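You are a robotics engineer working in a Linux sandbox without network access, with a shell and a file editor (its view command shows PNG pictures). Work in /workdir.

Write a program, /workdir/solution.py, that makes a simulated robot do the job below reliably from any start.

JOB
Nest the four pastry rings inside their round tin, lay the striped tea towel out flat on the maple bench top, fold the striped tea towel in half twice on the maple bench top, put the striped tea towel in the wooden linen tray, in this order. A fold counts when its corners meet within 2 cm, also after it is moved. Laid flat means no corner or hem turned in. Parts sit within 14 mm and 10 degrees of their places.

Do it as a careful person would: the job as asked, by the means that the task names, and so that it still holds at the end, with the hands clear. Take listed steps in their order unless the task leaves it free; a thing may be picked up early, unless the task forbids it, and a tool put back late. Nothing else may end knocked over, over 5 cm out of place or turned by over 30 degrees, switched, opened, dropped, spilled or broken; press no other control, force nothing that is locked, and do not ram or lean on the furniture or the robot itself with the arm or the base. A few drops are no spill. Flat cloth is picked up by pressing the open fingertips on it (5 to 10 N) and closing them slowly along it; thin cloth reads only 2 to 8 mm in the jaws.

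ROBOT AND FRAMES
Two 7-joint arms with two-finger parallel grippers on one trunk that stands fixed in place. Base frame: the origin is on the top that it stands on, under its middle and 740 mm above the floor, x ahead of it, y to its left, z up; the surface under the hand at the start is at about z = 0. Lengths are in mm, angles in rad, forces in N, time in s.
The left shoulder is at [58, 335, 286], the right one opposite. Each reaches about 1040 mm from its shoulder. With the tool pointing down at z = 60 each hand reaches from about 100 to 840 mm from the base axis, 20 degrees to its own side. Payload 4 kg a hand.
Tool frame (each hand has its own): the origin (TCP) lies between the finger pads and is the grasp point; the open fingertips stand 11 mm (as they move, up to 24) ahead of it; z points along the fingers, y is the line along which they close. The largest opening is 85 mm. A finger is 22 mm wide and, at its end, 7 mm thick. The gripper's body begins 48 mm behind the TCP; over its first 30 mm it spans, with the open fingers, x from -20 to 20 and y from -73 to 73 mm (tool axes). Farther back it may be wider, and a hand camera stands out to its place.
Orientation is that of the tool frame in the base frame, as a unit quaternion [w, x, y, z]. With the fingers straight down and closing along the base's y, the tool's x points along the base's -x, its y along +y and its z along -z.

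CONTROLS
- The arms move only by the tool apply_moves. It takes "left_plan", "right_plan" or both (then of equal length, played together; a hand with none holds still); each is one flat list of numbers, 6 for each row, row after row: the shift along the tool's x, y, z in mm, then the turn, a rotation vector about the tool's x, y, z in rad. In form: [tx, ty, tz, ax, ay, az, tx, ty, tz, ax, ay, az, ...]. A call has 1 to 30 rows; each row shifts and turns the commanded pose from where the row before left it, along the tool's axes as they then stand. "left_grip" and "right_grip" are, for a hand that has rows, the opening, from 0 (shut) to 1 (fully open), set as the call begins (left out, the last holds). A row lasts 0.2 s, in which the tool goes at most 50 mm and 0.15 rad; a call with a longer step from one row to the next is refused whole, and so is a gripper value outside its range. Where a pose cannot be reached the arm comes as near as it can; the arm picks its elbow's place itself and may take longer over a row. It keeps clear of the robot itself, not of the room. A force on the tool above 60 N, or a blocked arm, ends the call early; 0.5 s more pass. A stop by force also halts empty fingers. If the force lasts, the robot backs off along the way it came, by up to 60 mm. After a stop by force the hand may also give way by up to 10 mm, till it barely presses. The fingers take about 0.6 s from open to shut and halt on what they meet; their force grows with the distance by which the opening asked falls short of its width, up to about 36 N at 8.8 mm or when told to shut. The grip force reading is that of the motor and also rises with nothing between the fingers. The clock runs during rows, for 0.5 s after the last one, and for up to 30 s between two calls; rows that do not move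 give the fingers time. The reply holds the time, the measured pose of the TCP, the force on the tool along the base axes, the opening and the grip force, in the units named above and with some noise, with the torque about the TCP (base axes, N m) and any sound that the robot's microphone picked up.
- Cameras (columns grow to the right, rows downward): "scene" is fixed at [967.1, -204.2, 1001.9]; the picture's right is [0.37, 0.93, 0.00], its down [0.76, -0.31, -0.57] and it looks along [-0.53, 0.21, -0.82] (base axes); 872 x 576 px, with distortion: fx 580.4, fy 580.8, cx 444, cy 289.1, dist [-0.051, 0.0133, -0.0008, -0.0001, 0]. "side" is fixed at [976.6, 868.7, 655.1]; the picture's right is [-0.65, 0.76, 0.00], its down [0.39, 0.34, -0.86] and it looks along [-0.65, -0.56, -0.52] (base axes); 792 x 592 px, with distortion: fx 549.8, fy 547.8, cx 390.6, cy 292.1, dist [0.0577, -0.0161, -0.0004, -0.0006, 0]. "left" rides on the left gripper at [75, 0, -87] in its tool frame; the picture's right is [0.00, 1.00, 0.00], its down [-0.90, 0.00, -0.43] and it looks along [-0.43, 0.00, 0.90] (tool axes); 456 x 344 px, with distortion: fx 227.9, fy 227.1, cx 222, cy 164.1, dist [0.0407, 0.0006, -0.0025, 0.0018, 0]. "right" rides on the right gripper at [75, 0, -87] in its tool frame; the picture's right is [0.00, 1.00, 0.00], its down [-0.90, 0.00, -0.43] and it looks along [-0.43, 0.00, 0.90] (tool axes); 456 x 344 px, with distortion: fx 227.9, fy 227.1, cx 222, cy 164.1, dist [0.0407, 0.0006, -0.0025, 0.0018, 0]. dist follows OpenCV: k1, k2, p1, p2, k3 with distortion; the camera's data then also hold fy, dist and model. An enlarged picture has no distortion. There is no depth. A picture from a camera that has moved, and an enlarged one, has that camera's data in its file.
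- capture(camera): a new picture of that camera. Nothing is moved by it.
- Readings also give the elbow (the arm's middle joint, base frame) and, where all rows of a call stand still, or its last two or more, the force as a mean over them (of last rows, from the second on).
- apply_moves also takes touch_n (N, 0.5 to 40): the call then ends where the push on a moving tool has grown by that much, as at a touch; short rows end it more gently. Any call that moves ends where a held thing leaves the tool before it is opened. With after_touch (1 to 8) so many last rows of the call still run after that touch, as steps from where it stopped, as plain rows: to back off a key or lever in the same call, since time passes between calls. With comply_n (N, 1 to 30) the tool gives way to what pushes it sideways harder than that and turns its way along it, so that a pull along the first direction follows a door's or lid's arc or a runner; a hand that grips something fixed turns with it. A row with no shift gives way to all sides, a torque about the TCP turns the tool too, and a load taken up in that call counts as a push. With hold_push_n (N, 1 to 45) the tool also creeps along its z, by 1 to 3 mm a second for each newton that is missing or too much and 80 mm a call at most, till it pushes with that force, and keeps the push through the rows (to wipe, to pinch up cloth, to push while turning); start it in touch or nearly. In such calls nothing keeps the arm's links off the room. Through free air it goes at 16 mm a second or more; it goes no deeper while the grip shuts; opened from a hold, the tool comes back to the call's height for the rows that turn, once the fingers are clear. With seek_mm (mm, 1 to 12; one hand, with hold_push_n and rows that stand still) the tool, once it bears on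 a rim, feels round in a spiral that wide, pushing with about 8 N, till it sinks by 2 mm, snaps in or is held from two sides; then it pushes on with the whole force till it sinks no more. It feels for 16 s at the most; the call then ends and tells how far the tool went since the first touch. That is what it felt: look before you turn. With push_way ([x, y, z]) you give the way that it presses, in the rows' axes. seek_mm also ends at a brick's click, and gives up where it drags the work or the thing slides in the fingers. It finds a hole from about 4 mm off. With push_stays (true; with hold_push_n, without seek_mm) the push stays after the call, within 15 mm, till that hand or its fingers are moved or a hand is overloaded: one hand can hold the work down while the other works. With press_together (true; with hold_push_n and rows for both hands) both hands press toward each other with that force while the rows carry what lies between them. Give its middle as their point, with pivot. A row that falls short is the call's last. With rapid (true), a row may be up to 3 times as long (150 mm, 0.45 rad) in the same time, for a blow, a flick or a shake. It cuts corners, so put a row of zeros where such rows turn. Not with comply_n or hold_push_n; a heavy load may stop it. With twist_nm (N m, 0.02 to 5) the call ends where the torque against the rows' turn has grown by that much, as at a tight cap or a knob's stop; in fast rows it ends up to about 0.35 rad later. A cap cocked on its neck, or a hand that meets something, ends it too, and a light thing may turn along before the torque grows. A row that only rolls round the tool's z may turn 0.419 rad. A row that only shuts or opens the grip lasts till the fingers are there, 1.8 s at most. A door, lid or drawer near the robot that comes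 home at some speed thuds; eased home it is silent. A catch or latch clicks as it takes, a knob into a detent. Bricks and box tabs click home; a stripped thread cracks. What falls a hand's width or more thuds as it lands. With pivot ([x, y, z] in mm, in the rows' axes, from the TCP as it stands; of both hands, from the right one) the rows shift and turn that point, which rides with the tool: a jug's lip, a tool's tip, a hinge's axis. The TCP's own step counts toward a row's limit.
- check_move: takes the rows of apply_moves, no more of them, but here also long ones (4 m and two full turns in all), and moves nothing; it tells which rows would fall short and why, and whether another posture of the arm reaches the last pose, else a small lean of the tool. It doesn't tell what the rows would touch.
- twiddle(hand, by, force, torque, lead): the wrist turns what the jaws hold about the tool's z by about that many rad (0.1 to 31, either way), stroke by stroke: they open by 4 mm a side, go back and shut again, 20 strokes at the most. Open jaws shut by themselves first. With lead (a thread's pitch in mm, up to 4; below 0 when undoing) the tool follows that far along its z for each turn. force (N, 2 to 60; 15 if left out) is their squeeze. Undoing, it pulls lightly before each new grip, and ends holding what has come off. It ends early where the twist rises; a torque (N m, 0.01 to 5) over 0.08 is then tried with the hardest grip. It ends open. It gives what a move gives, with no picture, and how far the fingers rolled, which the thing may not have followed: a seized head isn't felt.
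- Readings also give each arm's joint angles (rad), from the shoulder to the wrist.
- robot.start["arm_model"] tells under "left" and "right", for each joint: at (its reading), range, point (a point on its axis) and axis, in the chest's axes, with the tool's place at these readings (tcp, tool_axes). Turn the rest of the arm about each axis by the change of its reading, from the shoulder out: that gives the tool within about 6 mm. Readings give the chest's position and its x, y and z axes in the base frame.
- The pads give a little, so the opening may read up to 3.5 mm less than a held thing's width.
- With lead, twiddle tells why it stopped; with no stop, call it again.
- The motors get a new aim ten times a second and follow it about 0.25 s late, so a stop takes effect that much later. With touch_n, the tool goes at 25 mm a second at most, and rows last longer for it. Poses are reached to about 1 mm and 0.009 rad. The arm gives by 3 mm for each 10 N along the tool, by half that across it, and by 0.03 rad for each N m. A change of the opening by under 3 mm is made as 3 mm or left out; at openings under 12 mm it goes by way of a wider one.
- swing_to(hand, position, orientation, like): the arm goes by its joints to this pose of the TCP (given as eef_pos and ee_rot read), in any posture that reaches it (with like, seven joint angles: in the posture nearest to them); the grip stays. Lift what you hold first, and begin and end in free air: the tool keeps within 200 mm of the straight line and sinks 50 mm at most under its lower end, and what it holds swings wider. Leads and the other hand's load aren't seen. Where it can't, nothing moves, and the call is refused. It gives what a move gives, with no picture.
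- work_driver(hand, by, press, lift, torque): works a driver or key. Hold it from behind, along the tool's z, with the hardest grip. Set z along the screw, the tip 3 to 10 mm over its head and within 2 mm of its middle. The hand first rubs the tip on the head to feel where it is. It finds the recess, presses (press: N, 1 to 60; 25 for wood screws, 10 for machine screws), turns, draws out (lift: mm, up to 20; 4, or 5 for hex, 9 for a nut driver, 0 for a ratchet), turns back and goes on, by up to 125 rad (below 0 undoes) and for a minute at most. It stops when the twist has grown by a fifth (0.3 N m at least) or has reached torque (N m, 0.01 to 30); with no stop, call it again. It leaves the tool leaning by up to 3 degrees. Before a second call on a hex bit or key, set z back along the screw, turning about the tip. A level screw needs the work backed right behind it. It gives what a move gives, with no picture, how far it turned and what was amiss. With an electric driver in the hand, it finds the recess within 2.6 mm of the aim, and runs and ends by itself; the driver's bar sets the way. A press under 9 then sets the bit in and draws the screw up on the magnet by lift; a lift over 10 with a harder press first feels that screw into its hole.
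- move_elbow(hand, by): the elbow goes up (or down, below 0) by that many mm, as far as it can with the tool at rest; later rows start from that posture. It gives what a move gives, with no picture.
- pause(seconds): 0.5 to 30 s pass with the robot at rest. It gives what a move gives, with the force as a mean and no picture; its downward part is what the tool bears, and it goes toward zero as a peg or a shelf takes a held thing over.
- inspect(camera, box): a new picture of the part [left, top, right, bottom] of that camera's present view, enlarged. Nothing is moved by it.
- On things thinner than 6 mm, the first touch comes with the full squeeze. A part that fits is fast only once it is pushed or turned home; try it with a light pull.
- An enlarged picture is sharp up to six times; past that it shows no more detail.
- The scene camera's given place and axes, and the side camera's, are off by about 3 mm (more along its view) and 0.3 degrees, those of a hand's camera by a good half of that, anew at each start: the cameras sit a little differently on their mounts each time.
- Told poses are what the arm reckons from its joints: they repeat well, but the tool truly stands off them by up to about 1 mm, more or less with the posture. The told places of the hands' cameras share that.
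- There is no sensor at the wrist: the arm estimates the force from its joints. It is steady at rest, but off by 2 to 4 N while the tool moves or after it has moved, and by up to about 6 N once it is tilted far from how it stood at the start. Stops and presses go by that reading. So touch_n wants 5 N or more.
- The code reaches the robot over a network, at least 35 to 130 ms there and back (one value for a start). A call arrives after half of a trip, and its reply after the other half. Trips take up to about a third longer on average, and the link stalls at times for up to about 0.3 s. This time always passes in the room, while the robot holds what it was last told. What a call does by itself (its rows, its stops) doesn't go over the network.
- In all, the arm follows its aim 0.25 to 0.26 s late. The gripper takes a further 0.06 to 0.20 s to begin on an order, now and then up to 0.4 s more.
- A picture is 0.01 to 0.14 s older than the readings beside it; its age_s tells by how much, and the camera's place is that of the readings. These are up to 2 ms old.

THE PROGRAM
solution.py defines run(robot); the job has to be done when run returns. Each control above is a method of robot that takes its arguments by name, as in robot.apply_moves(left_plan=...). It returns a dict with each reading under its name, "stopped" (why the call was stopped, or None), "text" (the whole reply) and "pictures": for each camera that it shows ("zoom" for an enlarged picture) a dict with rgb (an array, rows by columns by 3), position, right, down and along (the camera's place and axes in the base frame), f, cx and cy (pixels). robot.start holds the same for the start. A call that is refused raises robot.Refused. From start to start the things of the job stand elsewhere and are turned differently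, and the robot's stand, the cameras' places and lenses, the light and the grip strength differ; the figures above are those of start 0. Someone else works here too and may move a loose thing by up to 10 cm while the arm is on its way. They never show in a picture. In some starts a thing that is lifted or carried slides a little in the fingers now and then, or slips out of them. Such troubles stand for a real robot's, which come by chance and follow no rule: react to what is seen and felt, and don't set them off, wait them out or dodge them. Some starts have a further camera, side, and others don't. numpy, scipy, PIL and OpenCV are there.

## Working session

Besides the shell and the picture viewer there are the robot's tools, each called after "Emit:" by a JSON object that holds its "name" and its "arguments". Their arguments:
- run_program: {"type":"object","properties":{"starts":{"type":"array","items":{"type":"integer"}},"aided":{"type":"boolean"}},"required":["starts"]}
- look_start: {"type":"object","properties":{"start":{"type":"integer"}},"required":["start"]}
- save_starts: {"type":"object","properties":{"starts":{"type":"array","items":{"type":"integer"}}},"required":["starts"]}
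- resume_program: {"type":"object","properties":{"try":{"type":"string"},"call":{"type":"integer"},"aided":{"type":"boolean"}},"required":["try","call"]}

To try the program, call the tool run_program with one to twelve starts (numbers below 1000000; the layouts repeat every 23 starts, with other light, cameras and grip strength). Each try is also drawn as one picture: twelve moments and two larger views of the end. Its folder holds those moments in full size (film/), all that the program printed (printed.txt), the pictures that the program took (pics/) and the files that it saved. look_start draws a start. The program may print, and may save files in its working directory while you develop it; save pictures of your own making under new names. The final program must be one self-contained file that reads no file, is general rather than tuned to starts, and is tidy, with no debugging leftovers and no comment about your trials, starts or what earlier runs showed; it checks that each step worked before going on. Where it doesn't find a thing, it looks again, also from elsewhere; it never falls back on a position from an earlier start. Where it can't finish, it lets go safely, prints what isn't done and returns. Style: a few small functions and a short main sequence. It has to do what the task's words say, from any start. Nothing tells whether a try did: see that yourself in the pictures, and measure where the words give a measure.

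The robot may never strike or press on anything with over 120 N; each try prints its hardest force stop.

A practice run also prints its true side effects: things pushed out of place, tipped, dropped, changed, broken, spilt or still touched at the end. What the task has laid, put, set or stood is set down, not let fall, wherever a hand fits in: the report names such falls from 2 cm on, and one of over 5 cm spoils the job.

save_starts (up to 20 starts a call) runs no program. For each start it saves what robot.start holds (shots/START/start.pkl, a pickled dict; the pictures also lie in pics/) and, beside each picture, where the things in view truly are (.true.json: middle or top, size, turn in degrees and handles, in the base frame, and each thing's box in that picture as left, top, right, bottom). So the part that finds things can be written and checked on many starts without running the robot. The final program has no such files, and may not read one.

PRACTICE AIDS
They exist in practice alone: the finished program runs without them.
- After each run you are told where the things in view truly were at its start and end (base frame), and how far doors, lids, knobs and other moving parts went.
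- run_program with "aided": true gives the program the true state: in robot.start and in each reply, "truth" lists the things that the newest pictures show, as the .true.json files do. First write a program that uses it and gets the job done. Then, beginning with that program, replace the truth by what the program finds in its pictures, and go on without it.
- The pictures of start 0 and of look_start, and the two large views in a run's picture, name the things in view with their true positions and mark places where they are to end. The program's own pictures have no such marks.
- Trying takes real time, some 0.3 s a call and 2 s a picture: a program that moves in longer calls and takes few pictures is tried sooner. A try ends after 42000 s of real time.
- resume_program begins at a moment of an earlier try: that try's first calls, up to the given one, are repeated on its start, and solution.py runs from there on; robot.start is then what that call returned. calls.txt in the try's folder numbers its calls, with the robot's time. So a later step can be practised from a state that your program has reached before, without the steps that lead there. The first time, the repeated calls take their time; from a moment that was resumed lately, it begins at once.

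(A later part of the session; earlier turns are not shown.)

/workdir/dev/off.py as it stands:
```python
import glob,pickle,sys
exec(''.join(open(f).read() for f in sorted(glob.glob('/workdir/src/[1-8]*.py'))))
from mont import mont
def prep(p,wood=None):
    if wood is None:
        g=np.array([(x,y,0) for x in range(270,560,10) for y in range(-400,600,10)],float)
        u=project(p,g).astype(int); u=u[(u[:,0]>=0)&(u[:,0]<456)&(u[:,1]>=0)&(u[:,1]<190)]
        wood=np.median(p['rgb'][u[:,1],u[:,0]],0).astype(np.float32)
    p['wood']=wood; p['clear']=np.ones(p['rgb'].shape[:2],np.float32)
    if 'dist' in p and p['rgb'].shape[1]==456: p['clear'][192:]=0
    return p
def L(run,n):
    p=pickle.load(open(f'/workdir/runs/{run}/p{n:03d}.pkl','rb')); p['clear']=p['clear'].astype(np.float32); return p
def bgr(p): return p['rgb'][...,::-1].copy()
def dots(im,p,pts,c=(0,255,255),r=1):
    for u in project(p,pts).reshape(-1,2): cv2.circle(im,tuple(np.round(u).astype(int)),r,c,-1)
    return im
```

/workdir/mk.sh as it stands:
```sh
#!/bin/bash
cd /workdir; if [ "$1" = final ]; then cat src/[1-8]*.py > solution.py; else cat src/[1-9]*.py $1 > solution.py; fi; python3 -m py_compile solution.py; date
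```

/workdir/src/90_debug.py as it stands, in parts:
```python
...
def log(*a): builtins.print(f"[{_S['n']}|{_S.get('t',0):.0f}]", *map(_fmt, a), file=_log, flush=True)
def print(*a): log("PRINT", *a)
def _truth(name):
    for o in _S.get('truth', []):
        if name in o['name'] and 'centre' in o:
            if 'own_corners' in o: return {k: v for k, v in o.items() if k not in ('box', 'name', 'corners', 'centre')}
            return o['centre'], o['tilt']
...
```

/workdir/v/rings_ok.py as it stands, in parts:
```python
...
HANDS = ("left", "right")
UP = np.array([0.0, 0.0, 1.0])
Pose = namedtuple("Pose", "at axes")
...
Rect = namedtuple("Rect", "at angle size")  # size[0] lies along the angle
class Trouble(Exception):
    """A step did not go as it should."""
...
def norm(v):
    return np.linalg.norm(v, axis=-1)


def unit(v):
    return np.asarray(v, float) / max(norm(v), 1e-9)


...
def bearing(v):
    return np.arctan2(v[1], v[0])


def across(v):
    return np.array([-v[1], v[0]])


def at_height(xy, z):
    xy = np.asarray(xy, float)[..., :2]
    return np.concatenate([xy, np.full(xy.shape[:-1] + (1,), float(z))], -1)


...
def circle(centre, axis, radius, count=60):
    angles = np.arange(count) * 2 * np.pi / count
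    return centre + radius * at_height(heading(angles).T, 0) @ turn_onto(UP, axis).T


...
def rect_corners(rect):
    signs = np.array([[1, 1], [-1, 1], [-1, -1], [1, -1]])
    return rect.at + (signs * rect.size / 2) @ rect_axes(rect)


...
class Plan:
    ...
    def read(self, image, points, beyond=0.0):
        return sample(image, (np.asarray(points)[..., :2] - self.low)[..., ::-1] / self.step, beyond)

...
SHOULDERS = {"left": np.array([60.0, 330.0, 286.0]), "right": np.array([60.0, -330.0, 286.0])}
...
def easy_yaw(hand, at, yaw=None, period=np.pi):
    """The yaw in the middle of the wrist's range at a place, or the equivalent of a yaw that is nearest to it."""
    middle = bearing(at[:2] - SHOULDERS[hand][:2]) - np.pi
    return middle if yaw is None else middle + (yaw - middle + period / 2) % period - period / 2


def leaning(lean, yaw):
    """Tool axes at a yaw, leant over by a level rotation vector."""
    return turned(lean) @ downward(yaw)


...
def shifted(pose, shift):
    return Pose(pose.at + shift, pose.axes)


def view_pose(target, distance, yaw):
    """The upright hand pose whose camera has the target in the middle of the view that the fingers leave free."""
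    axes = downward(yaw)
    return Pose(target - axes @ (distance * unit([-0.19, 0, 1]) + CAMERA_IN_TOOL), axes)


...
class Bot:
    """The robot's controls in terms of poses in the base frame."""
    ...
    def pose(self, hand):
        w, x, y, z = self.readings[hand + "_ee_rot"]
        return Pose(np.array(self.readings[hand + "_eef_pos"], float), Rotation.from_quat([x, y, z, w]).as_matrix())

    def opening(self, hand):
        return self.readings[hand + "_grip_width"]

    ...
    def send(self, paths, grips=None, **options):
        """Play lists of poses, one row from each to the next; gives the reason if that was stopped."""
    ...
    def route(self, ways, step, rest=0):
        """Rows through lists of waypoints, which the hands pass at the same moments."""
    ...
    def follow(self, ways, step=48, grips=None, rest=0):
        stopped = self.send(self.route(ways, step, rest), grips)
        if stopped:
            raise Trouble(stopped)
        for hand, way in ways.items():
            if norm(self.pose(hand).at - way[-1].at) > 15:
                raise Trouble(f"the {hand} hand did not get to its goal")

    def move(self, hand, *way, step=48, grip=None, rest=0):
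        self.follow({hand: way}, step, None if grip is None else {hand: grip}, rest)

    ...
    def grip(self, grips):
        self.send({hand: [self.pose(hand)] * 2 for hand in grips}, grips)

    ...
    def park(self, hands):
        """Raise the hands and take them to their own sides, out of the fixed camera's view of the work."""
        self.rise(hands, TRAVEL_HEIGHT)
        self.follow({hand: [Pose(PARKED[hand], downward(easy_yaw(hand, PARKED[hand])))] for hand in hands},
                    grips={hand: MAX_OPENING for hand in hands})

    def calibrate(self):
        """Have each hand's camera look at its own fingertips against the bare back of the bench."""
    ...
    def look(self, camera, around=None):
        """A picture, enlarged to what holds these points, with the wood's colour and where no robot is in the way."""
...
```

Emit:
{"name": "resume_program", "arguments": {"try": "014_start0", "call": 47, "aided": true}}

```text
start 0: the program ran to its end; ended at 185 s after 71 calls; force stops 0; side effects: none; picture: runs/016_start0/film.png
truly, at the start (base frame, mm): shallow round tin middle [479.0, 573.0, 17.0], turned -174.0 degrees; red pastry ring middle [385.0, 536.0, 24.0], turned 173.0 degrees; yellow pastry ring middle [321.0, 442.0, 24.0], turned -51.0 degrees; green pastry ring middle [510.0, 436.0, 24.0], turned 55.0 degrees; blue pastry ring middle [417.0, 372.0, 21.0], turned 25.0 degrees; striped tea towel middle [318.0, 198.0, 26.0], its own corners [[311.0, 229.0, 1.0], [217.0, 121.0, 1.0], [327.0, 126.0, 35.0], [450.0, 309.0, 1.0]], 20% lying open; maple bench top top [182.0, 130.0, 0.0], turned 90.0 degrees; wooden linen tray top [341.0, -292.0, 6.0], turned 97.0 degrees; long drying board middle [372.0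, 478.0, 5.0], turned 96.0 degrees; wooden linen tray middle [341.0, -292.0, 15.0], turned 97.0 degrees
truly, at the end (base frame, mm): shallow round tin middle [479.0, 573.0, 17.0], turned -174.0 degrees; red pastry ring middle [385.0, 536.0, 24.0], turned 173.0 degrees; yellow pastry ring middle [321.0, 442.0, 24.0], turned -51.0 degrees; green pastry ring middle [510.0, 436.0, 24.0], turned 55.0 degrees; blue pastry ring middle [417.0, 372.0, 21.0], turned 25.0 degrees; striped tea towel middle [420.0, 118.0, 5.0], its own corners [[286.0, 233.0, 5.0], [292.0, -11.0, 1.0], [575.0, -107.0, 3.0], [553.0, 307.0, 2.0]], 72% lying open; maple bench top top [182.0, 130.0, 0.0], turned 90.0 degrees; wooden linen tray top [341.0, -292.0, 6.0], turned 97.0 degrees; wooden linen tray middle [341.0, -292.0, 15.0], turned 97.0 degrees; long drying board middle [372.0, 478.0, 5.0], turned 96.0 degrees
```

```bash
cd /workdir; cut -c1-150 runs/016_start0/log.txt; python3 dev/tm.py a 5 320 016_start0:right
```

```text
[2|0] TRUTH begin [[291,252,4],[262,-36,15],[562,-83,1],[551,312,1]] 0.70 33.00
[2|0] EXP 0 2 35 38 7 again 0
[3|103]    mv r[538, -58, 26] F[0, 0, 0] w38.1/0.1 14
[4|104]    mv r[539, -57, 24] F[0, -1, 7] w38.1/0.8 4
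[5|111]    mv r[541, -58, 26] F[-1, -1, 7] w2.4/8.8 6
[6|112]    mv r[541, -58, 26] F[-1, -1, 7] w2.4/8.5 1
[7|113]    mv r[541, -58, 26] F[-1, -1, 7] w2.4/8.8 3
[8|114]    mv r[520, -44, 65] F[0, 0, -1] w2.4/8.6 2
[11|114] TRUTH held [[292,246,4],[270,-42,17],[530,-49,29],[552,316,1]] 0.68 50.00
[12|116]    mv r[537, -58, 27] F[0, 0, 1] w2.4/8.9 3
[13|117]    mv r[537, -58, 27] F[-1, 0, 1] w38.3/0.1 1
[14|118]    mv r[537, -58, 88] F[0, 0, -1] w38.3/0.1 2
[16|118] TRUTH after [[292,246,4],[269,-42,16],[566,-78,4],[552,316,1]] 0.71 33.00
[16|118] EXP 1 2 35 38 7 two 4
[17|120]    mv r[541, -54, 24] F[-1, 1, 0] w38.3/0.0 3
[18|122]    mv r[542, -53, 24] F[-2, 0, 8] w38.9/0.8 4
[19|123]    mv r[543, -53, 25] F[2, -2, 6] w10.5/12.7 2
[20|124]    mv r[542, -53, 26] F[0, 0, 3] w10.5/13.2 1
[21|125]    mv r[542, -53, 26] F[-1, 0, 2] w7.3/22.5 1
[22|126]    mv r[526, -40, 68] F[0, 0, 0] w6.8/22.3 2
[24|126] TRUTH held [[293,243,4],[272,-45,16],[546,-49,25],[554,312,1]] 0.69 59.00
[25|128]    mv r[542, -52, 28] F[-1, 0, 3] w7.3/22.8 3
[26|129]    mv r[542, -52, 27] F[0, 1, 3] w7.3/22.7 3
[27|131]    mv r[542, -52, 24] F[-2, -2, 4] w38.3/0.1 4
[28|132]    mv r[541, -53, 81] F[0, 0, 1] w38.1/0.0 2
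[30|132] TRUTH after [[293,243,4],[271,-45,16],[575,-77,4],[554,312,1]] 0.71 34.00
[30|132] EXP 2 1 30 28 7 lifted 0
[31|135]    mv r[289, -21, 26] F[-1, 0, 6] w28.4/1.0 12
[32|137]    mv r[289, -21, 26] F[-1, 0, 7] w28.4/0.4 4
[33|143]    mv r[289, -21, 26] F[-1, 0, 7] w3.2/8.6 6
[34|144]    mv r[289, -22, 29] F[-1, 0, 0] w2.4/5.1 1
[35|145]    mv r[289, -22, 29] F[-1, 0, 0] w2.4/5.3 1
[36|146]    mv r[302, -5, 70] F[-1, 0, 0] w2.4/5.4 2
[38|146] TRUTH held [[287,232,4],[285,-20,1],[568,-96,6],[553,307,2]] 0.68 57.00
[39|148]    mv r[289, -21, 28] F[0, 1, 2] w2.4/5.2 3
[40|149]    mv r[289, -21, 27] F[-1, 0, 1] w28.4/0.2 1
[41|150]    mv r[289, -21, 87] F[0, 0, 0] w28.4/0.0 2
[43|150] TRUTH after [[286,232,4],[285,-10,1],[569,-96,6],[553,307,2]] 0.70 38.00
[43|150] EXP 3 1 35 38 5 long 4
[44|152]    mv r[306, 18, 26] F[0, 1, 3] w38.3/0.5 3
[45|153]    mv r[306, 18, 25] F[-1, 2, 6] w38.9/0.7 4
[46|160]    mv r[306, 18, 27] F[-1, 0, 5] w1.9/35.3 30
[47|161]    mv r[318, 33, 68] F[-1, 0, 0] w1.9/35.4 2
[49|161] TRUTH held [[286,233,4],[305,21,1],[563,-98,6],[553,307,2]] 0.66 55.00
[50|163]    mv r[307, 18, 28] F[0, 0, 4] w1.9/35.7 3
[51|164]    mv r[307, 18, 28] F[0, 0, 4] w1.9/36.1 3
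[52|166]    mv r[307, 18, 26] F[-1, 0, 4] w38.1/0.4 4
[53|167]    mv r[307, 18, 83] F[0, 0, 2] w38.1/0.1 2
[55|167] TRUTH after [[286,233,4],[290,-5,1],[566,-96,6],[553,307,2]] 0.70 38.00
[55|167] EXP 4 2 30 28 9 nopush 4
[56|170]    mv r[545, -74, 25] F[0, 1, 3] w28.1/0.5 12
[57|172]    mv r[545, -74, 25] F[-4, -1, 8] w28.1/0.1 4
[58|178]    mv r[546, -74, 25] F[-2, 0, 9] w0.0/0.8 1
[59|178]    mv r[546, -74, 25] F[-2, 0, 9] w0.0/1.4 1
[60|180]    mv r[530, -61, 65] F[-1, 0, 0] w0.0/0.0 2
[62|180] TRUTH held [[286,233,4],[291,-7,1],[570,-101,3],[553,307,2]] 0.71 38.00
[63|181]    mv r[544, -75, 26] F[-2, 0, 1] w0.0/0.0 3
[64|182]    mv r[545, -75, 25] F[-2, 1, 4] w0.0/0.0 3
[65|184]    mv r[545, -74, 25] F[-2, 1, 4] w28.1/0.1 4
[66|185]    mv r[544, -75, 84] F[-1, 0, 0] w28.1/0.0 2
[68|185] TRUTH after [[286,233,5],[292,-11,1],[575,-107,3],[553,307,2]] 0.72 38.00
[68|185] real 842.60
```

View /workdir/v/a.png

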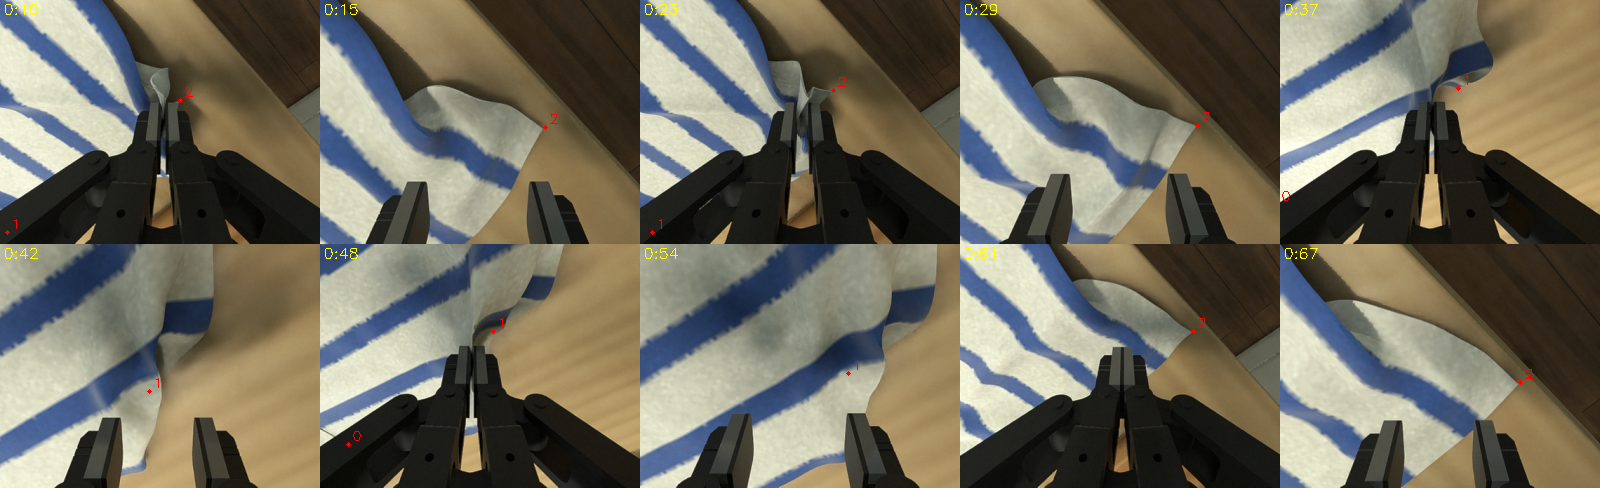

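```bash
cd /workdir; for s in 19 0 13 12; do echo == $s; grep -B3 -m1 "Traceback" runs/014_start$s/log.txt | cut -c1-330; grep -A9 Traceback runs/014_start$s/log.txt | grep -A1 "in _run" | cut -c1-200; done; grep -c "out of reach" runs/014*/log.txt
```

```text
== 19
[49|90]    mv l[470, -50, 381] F[-1, 0, -2] w85.1/0.1 16
[51|93]    mv l[300, 642, 331] F[-2, 1, -2] w85.1/0.0 15
[52|98]    mv l[425, -89, 97] F[7, 16, -2] w38.4/0.1 r[372, -198, 109] F[-7, -16, 2] w37.6/0.0 25 left hand out of reach, approached as far as the arm can: row 22 (row 22: the arm would meet the other arm; short by 14.0 mm and 0.052 rad) right hand out of reach, approached as far as the arm can: row 22 (row 22: the arm would mee
[52|98] Traceback (most recent call last):
  File "solution.py", line 1060, in _run
    pinch(bot, {h: (c[i, :2] + INSET * bis(c, i), bis(c, i)) for h, i in (('left', l), ('right', r))})
== 0
[64|145]    mv l[301, 640, 330] F[-1, -1, -2] w85.3/0.1 r[303, -441, 400] F[-1, 1, 0] w85.3/0.2 10
[65|145] TRUTH laid2 [[598,-147,-54],[347,-104,1],[553,-136,8],[619,62,-124]] 0.30 40.00
[66|150]    mv l[533, -53, 384] F[-1, 1, 0] w85.3/0.1 17 left hand out of reach, approached as far as the arm can: row 16 (row 16: joint 6 at its end (1 is at the shoulder); short by 30.0 mm and 0.035 rad)
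[66|150] Traceback (most recent call last):
  File "solution.py", line 1066, in _run
    overhead(bot, 'left', c.mean(0), 480, 300)
== 13
[57|132]    mv l[450, 255, 371] F[-1, -5, 0] w2.9/28.2 r[449, 15, 370] F[0, 4, -1] w2.9/3.8 30 stopped in row 5 (right hand): the force on the tool changed by as much as was asked; the commanded pose now lies on the row's line, as far along as the tool got
[57|132] SPAN 239.60 stopped in row 5 (right hand): the force on the tool changed by as much as was asked; the commanded pose now lies on the row's line, as far along as the tool got
[58|134]    mv l[577, 251, 369] F[1, -2, 0] w2.9/27.5 r[572, 19, 370] F[0, 2, -1] w2.9/4.0 6 right hand out of reach, approached as far as the arm can: row 3 (row 3: joint 6 at its end (1 is at the shoulder); short by 6.0 mm and 0.0 rad)
[58|134] Traceback (most recent call last):
  File "solution.py", line 1062, in _run
    both(bot, [(620, 370, 1)], half, y, rest=2)
== 12
[31|60]    mv r[260, -101, 130] F[2, 2, 0] w38.0/0.1 4
[32|60] TRUTH released [[515,396,1],[370,57,1],[492,282,1],[291,368,59]] 0.35 66.00
[33|64]    mv r[412, 260, 239] F[2, 0, 0] w38.0/0.1 12 right hand out of reach, approached as far as the arm can: row 11 (row 11: joint 4 at its end (1 is at the shoulder); short by 25.0 mm and 0.087 rad)
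[33|64] Traceback (most recent call last):
  File "solution.py", line 1049, in _run
    overhead(bot, 'right', c[2] - [60, 0, 0], 340, 170)
runs/014_start0/log.txt:1
runs/014_start12/log.txt:1
runs/014_start13/log.txt:1
runs/014_start16/log.txt:1
runs/014_start19/log.txt:1
runs/014_start21/log.txt:0
runs/014_start3/log.txt:0
runs/014_start5/log.txt:1
runs/014_start8/log.txt:0
runs/014_start9/log.txt:0
```

```bash
cd /workdir; cat > dev/ph.py <<'EOF'

SIDE = {"left": 1, "right": -1}
PINCH_OPENING, INSET, LOW = 42, 37, 25
V = {}
def T(bot, note=''):
    p = bot.look("scene", at_height(rect_corners(Rect(np.array([390., 80]), 0, (420, 860))), 0))
    t = _truth('tea towel'); V['open'] = t['lies_open']; log('TRUTH', note, str(np.array(t['own_corners']).astype(int).tolist()).replace(' ', ''), t['lies_open'], t['top_z']); return np.array(t['own_corners'])
def true_gap(bot):
    tr = [o for o in bot.robot.start['truth'] if 'linen tray' in o['name'] and 'top' in o][0]
    bo = [o for o in bot.robot.start['truth'] if 'drying' in o['name']][0]
    tray = Rect(np.array(tr['top'][:2]), np.radians(tr['yaw']), (260, 320)); board = Rect(np.array(bo['centre'][:2]), np.radians(bo['yaw']), (190, 270))
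    return tray, board, (rect_corners(tray)[:, 1].max() + rect_corners(board)[:, 1].min()) / 2
def reach_lean(radius, z):
    for lean in sorted(np.arange(-0.5, 1.2, 0.02), key=abs):
        wrist = np.array([radius - 312 * np.sin(lean), z + 312 * np.cos(lean) - 286]); d = norm(wrist)
        if 236 < d < 712 and bearing(wrist) - np.arccos((d * d + 314 ** 2 - 421 ** 2) / (2 * d * 314)) + np.pi / 2 - lean < 1.98:
            return lean
    return 0
def hold_pose(hand, at, inward, z):
    yaw = easy_yaw(hand, np.asarray(at, float), bearing(inward) - SIDE[hand] * np.pi / 2, 2 * np.pi)
    out = np.asarray(at, float)[:2] - SHOULDERS[hand][:2]
    return Pose(at_height(at, z), leaning(-reach_lean(norm(out), z) * at_height(across(unit(out)), 0), yaw))
def still(bot, hs, n, grip=None, **kw): bot.send({h: [bot.pose(h)] * (n + 1) for h in hs}, None if grip is None else {h: grip for h in hs}, **kw)
def go(bot, ways, step=48, rest=0, grips=None): return bot.send(bot.route(ways, step, rest), grips)
def pinch(bot, spots, z=LOW, opening=PINCH_OPENING):
    for attempt in range(2):
        bot.follow({h: [hold_pose(h, *s, 80), hold_pose(h, *s, z)] for h, s in spots.items()}, grips={h: opening for h in spots})
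        still(bot, spots, 4, hold_push_n=7)
        if V['slow'] != attempt: still(bot, spots, 2, 0, hold_push_n=7); w = [bot.opening(h) for h in spots]; still(bot, spots, 1, 7)
        else: still(bot, spots, 2, 7, hold_push_n=7); w = [bot.opening(h) for h in spots]
        go(bot, {h: [shifted(bot.pose(h), 3 * UP)] for h in spots}); still(bot, spots, 1, 0)
        go(bot, {h: [shifted(bot.pose(h), 25 * UP)] for h in spots})
        log('PINCH', 'slow' if V['slow'] != attempt else 'fast', *w, '>', *[f"{bot.opening(h)}/{bot.readings[h + '_grasp_force']:.0f}" for h in spots])
        spots = {h: s for h, s in spots.items() if bot.opening(h) < 0.8}
        if not spots: return
    raise Trouble('pinch failed')
def release(bot, hands, sweep=None):
    bot.grip({h: PINCH_OPENING for h in hands})
    bot.follow({h: [shifted(bot.pose(h), at_height(sweep[h], 12) if sweep else 12 * UP), shifted(bot.pose(h), at_height(sweep[h], 90) if sweep else 90 * UP)] for h in hands}, step=30)
def overhead(bot, hand, at, dist, r):
    at = at_height(at, 0); pose = view_pose(at, dist, -np.pi)
    go(bot, {hand: [hold_pose(hand, pose.at[:2], (0, -SIDE[hand]), pose.at[2])]}, rest=1, grips={hand: 85})
    return bot.look(hand, circle(at, UP, r, 12))
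def both(bot, keys, half, y, step=48, rest=0):
    bot.follow({h: [hold_pose(h, (x, y + SIDE[h] * half), (dx, -SIDE[h]), z) for x, z, dx in keys] for h in HANDS}, step, rest=rest)
def bis(c, i):
    return unit(unit((c[(i + 1) % 4] - c[i])[:2]) + unit((c[i - 1] - c[i])[:2]))
def stretch(bot, x, y, z, dx, most):
    half = min(norm(bot.pose('left').at - bot.pose('right').at) / 2 - 10, most / 2 - 40)
    both(bot, [(x, z, dx)], half, y)
    st = bot.send(bot.route({h: [hold_pose(h, (x, y + SIDE[h] * most / 2), (dx, -SIDE[h]), z)] for h in HANDS}, 3.5), touch_n=6)
    span = norm(bot.pose('left').at - bot.pose('right').at); log('SPAN', span, st)
    if st and 'left the tool' in st: raise Trouble(st)
    return span / 2 - (10 if st else 0)
def lay(bot, y, way):
    half = stretch(bot, 420, y, 345, way, 440)
    if way > 0:
        both(bot, [(620, 340, 1)], half, y, rest=2)
        both(bot, [(610, 200, 1), (450, 60, 1), (310, LOW + 3, 1)], half, y, step=35)
    else:
        both(bot, [(235, 340, -1)], half, y, rest=3)
        both(bot, [(255, 290, -1), (420, 150, -1), (520, 50, -1), (560, LOW + 3, -1)], half, y, step=35)
    release(bot, HANDS); bot.park(HANDS)
    c = T(bot, 'laid'); overhead(bot, 'left', c.mean(0), 440, 290); bot.park(['left']); return c
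def edge_pair(c, way):
    pair = min(([0, 1], [2, 3]), key=lambda p: way * c[p, 0].mean()); return sorted(pair, key=lambda i: -c[i, 1])
def open_up(bot, y):
    c = T(bot, 'heap'); cen = np.array([o for o in _S['truth'] if 'tea towel' in o['name'] and 'centre' in o][0]['centre'])
    d = unit((cen - c[3])[:2])
    pinch(bot, {'left': (c[3, :2] + INSET * d, d)})
    D = (0, -1)
    bot.move('left', hold_pose('left', (420, y + 50), D, 350), hold_pose('left', (410, y - 130), D, 575), rest=3)
    bot.move('left', hold_pose('left', (400, y + 30), D, 420), hold_pose('left', (390, y + 210), D, 240), rest=1)
    c = T(bot, 'tail')
    overhead(bot, 'right', c[1], 260, 110)
    d = unit((np.array([390, y + 210]) - c[1, :2]))
    pinch(bot, {'right': (c[1, :2] + 32 * d, d)})
    half = stretch(bot, 330, y - 20, 330, 0, 500)
    both(bot, [(240, 330, 0)], half, y - 20, rest=4)
    T(bot, 'diag')
    both(bot, [(280, 260, 0), (430, 140, 0), (540, 70, 0)], half, y - 20, step=35)
    bot.move('right', hold_pose('right', (540, y - 10 - half), (0, 1), 55)); release(bot, ['right'])
    c = T(bot, 'released')
    overhead(bot, 'right', c[2] + [40, 0, 0], 320, 170)
    d = bis(c, 2)
    pinch(bot, {'right': (c[2, :2] + INSET * d, d)})
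def fold1(bot, c):
    l, r = edge_pair(c, -1); ways, sweep = {}, {}
    pinch(bot, {h: (c[i, :2] + INSET * bis(c, i), bis(c, i)) for h, i in (('left', l), ('right', r))})
    for h, i in (('left', l), ('right', r)):
        j = 3 - i; a = c[i, :2] + INSET * bis(c, i); b = c[j, :2] + (INSET + 8) * bis(c, j)
        d0 = bis(c, i); d1 = -bis(c, j) if V['yaw'] else d0; b = b + 6 * (c[i ^ 1] - c[i])[:2] / 450 * 0
        ways[h] = [hold_pose(h, a + (b - a) * t, unit(d0 * (1 - t) + d1 * t), z) for t, z in ((.2, 85), (.5, 125), (.8, 85), (1, 45), (1, 31))]
        sweep[h] = -25 * bis(c, j)
    bot.follow(ways, step=25); T(bot, 'fold1held')
    release(bot, HANDS, sweep if V['sweep'] else None); bot.park(HANDS)
    c = T(bot, 'fold1'); overhead(bot, 'left', c.mean(0) + [70, 0, 0], 400, 270); bot.park(['left']); return c
def fold2(bot, c):
    L, R = c[c[:, 1] > c[:, 1].mean(), :2].mean(0), c[c[:, 1] < c[:, 1].mean(), :2].mean(0)
    d = unit(L - R); n = -across(d); a = R + 72 * n + 34 * d; b = L + 72 * n - 44 * d
    pinch(bot, {'right': (a, d)}, z=27)
    bot.move('right', *[hold_pose('right', a + (b - a) * t, d, z) for t, z in ((.2, 110), (.5, 180), (.8, 110), (1, 50), (1, 35))], step=25); T(bot, 'fold2held')
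    release(bot, ['right'], {'right': 25 * d} if V['sweep'] else None); bot.park(['right'])
    c = T(bot, 'fold2'); overhead(bot, 'left', c.mean(0) + [70, -110, 0], 300, 170); return c
EOF
cat dev/ph.py > dev/p4.py; cat >> dev/p4.py <<'EOF'
def _run(robot):
    bot = Bot(robot); bot.calibrate(); bot.park(HANDS)
    tray, board, y = true_gap(bot); k = int(abs(sum(robot.start['pictures']['scene']['position'])) * 10)
    V.update(slow=k % 2, yaw=k // 2 % 2, sweep=k // 4 % 2); log('gap', y, V)
    open_up(bot, y)
    way = 1; c = lay(bot, y, way)
    for _ in range(2):
        if V['open'] > 0.93: break
        way = -way; l, r = edge_pair(c, way)
        pinch(bot, {h: (c[i, :2] + INSET * unit([way, -SIDE[h]]), unit([way, -SIDE[h]])) for h, i in (('left', l), ('right', r))})
        c = lay(bot, y, way)
    if V['open'] > 0.9: fold2(bot, fold1(bot, c))
EOF
cat > dev/sum.py <<'EOF'
import sys,re,glob
for d in sorted(glob.glob(f'/workdir/runs/{sys.argv[1]}_start*'),key=lambda d:int(d.split('start')[1])):
    if len(sys.argv)>2 and d.split('start')[1] not in sys.argv[2:]: continue
    out=[]; ls=open(d+'/log.txt').read().split('\n')
    for l in ls:
        m=re.match(r'\[(\d+)\|(\d+)\] +(.*)',l)
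        if not m: continue
        n,t,r=int(m[1]),int(m[2]),m[3]
        if r.startswith('gap'): out.append(r[r.index('{'):])
        if r.startswith('PINCH'): out.append('('+r[6:]+')')
        if r.startswith('SPAN'): out.append(f"span{r.split()[1][:3]}{'' if 'None' not in r else '-'}")
        if 'left the tool' in r and r.startswith('mv'): out.append(f'LOST{n}')
        if 'out of reach' in r and r.startswith('mv'): out.append(f'REACH{n}')
        if r.startswith('TRUTH') and r.split()[1] not in('heap','diag'): out.append(f"{r.split()[1]}@{n}:{r.split()[3]}")
    print(d.split('start')[1],*out)
EOF
./mk.sh dev/p4.py
```

```text
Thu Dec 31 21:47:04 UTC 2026
```

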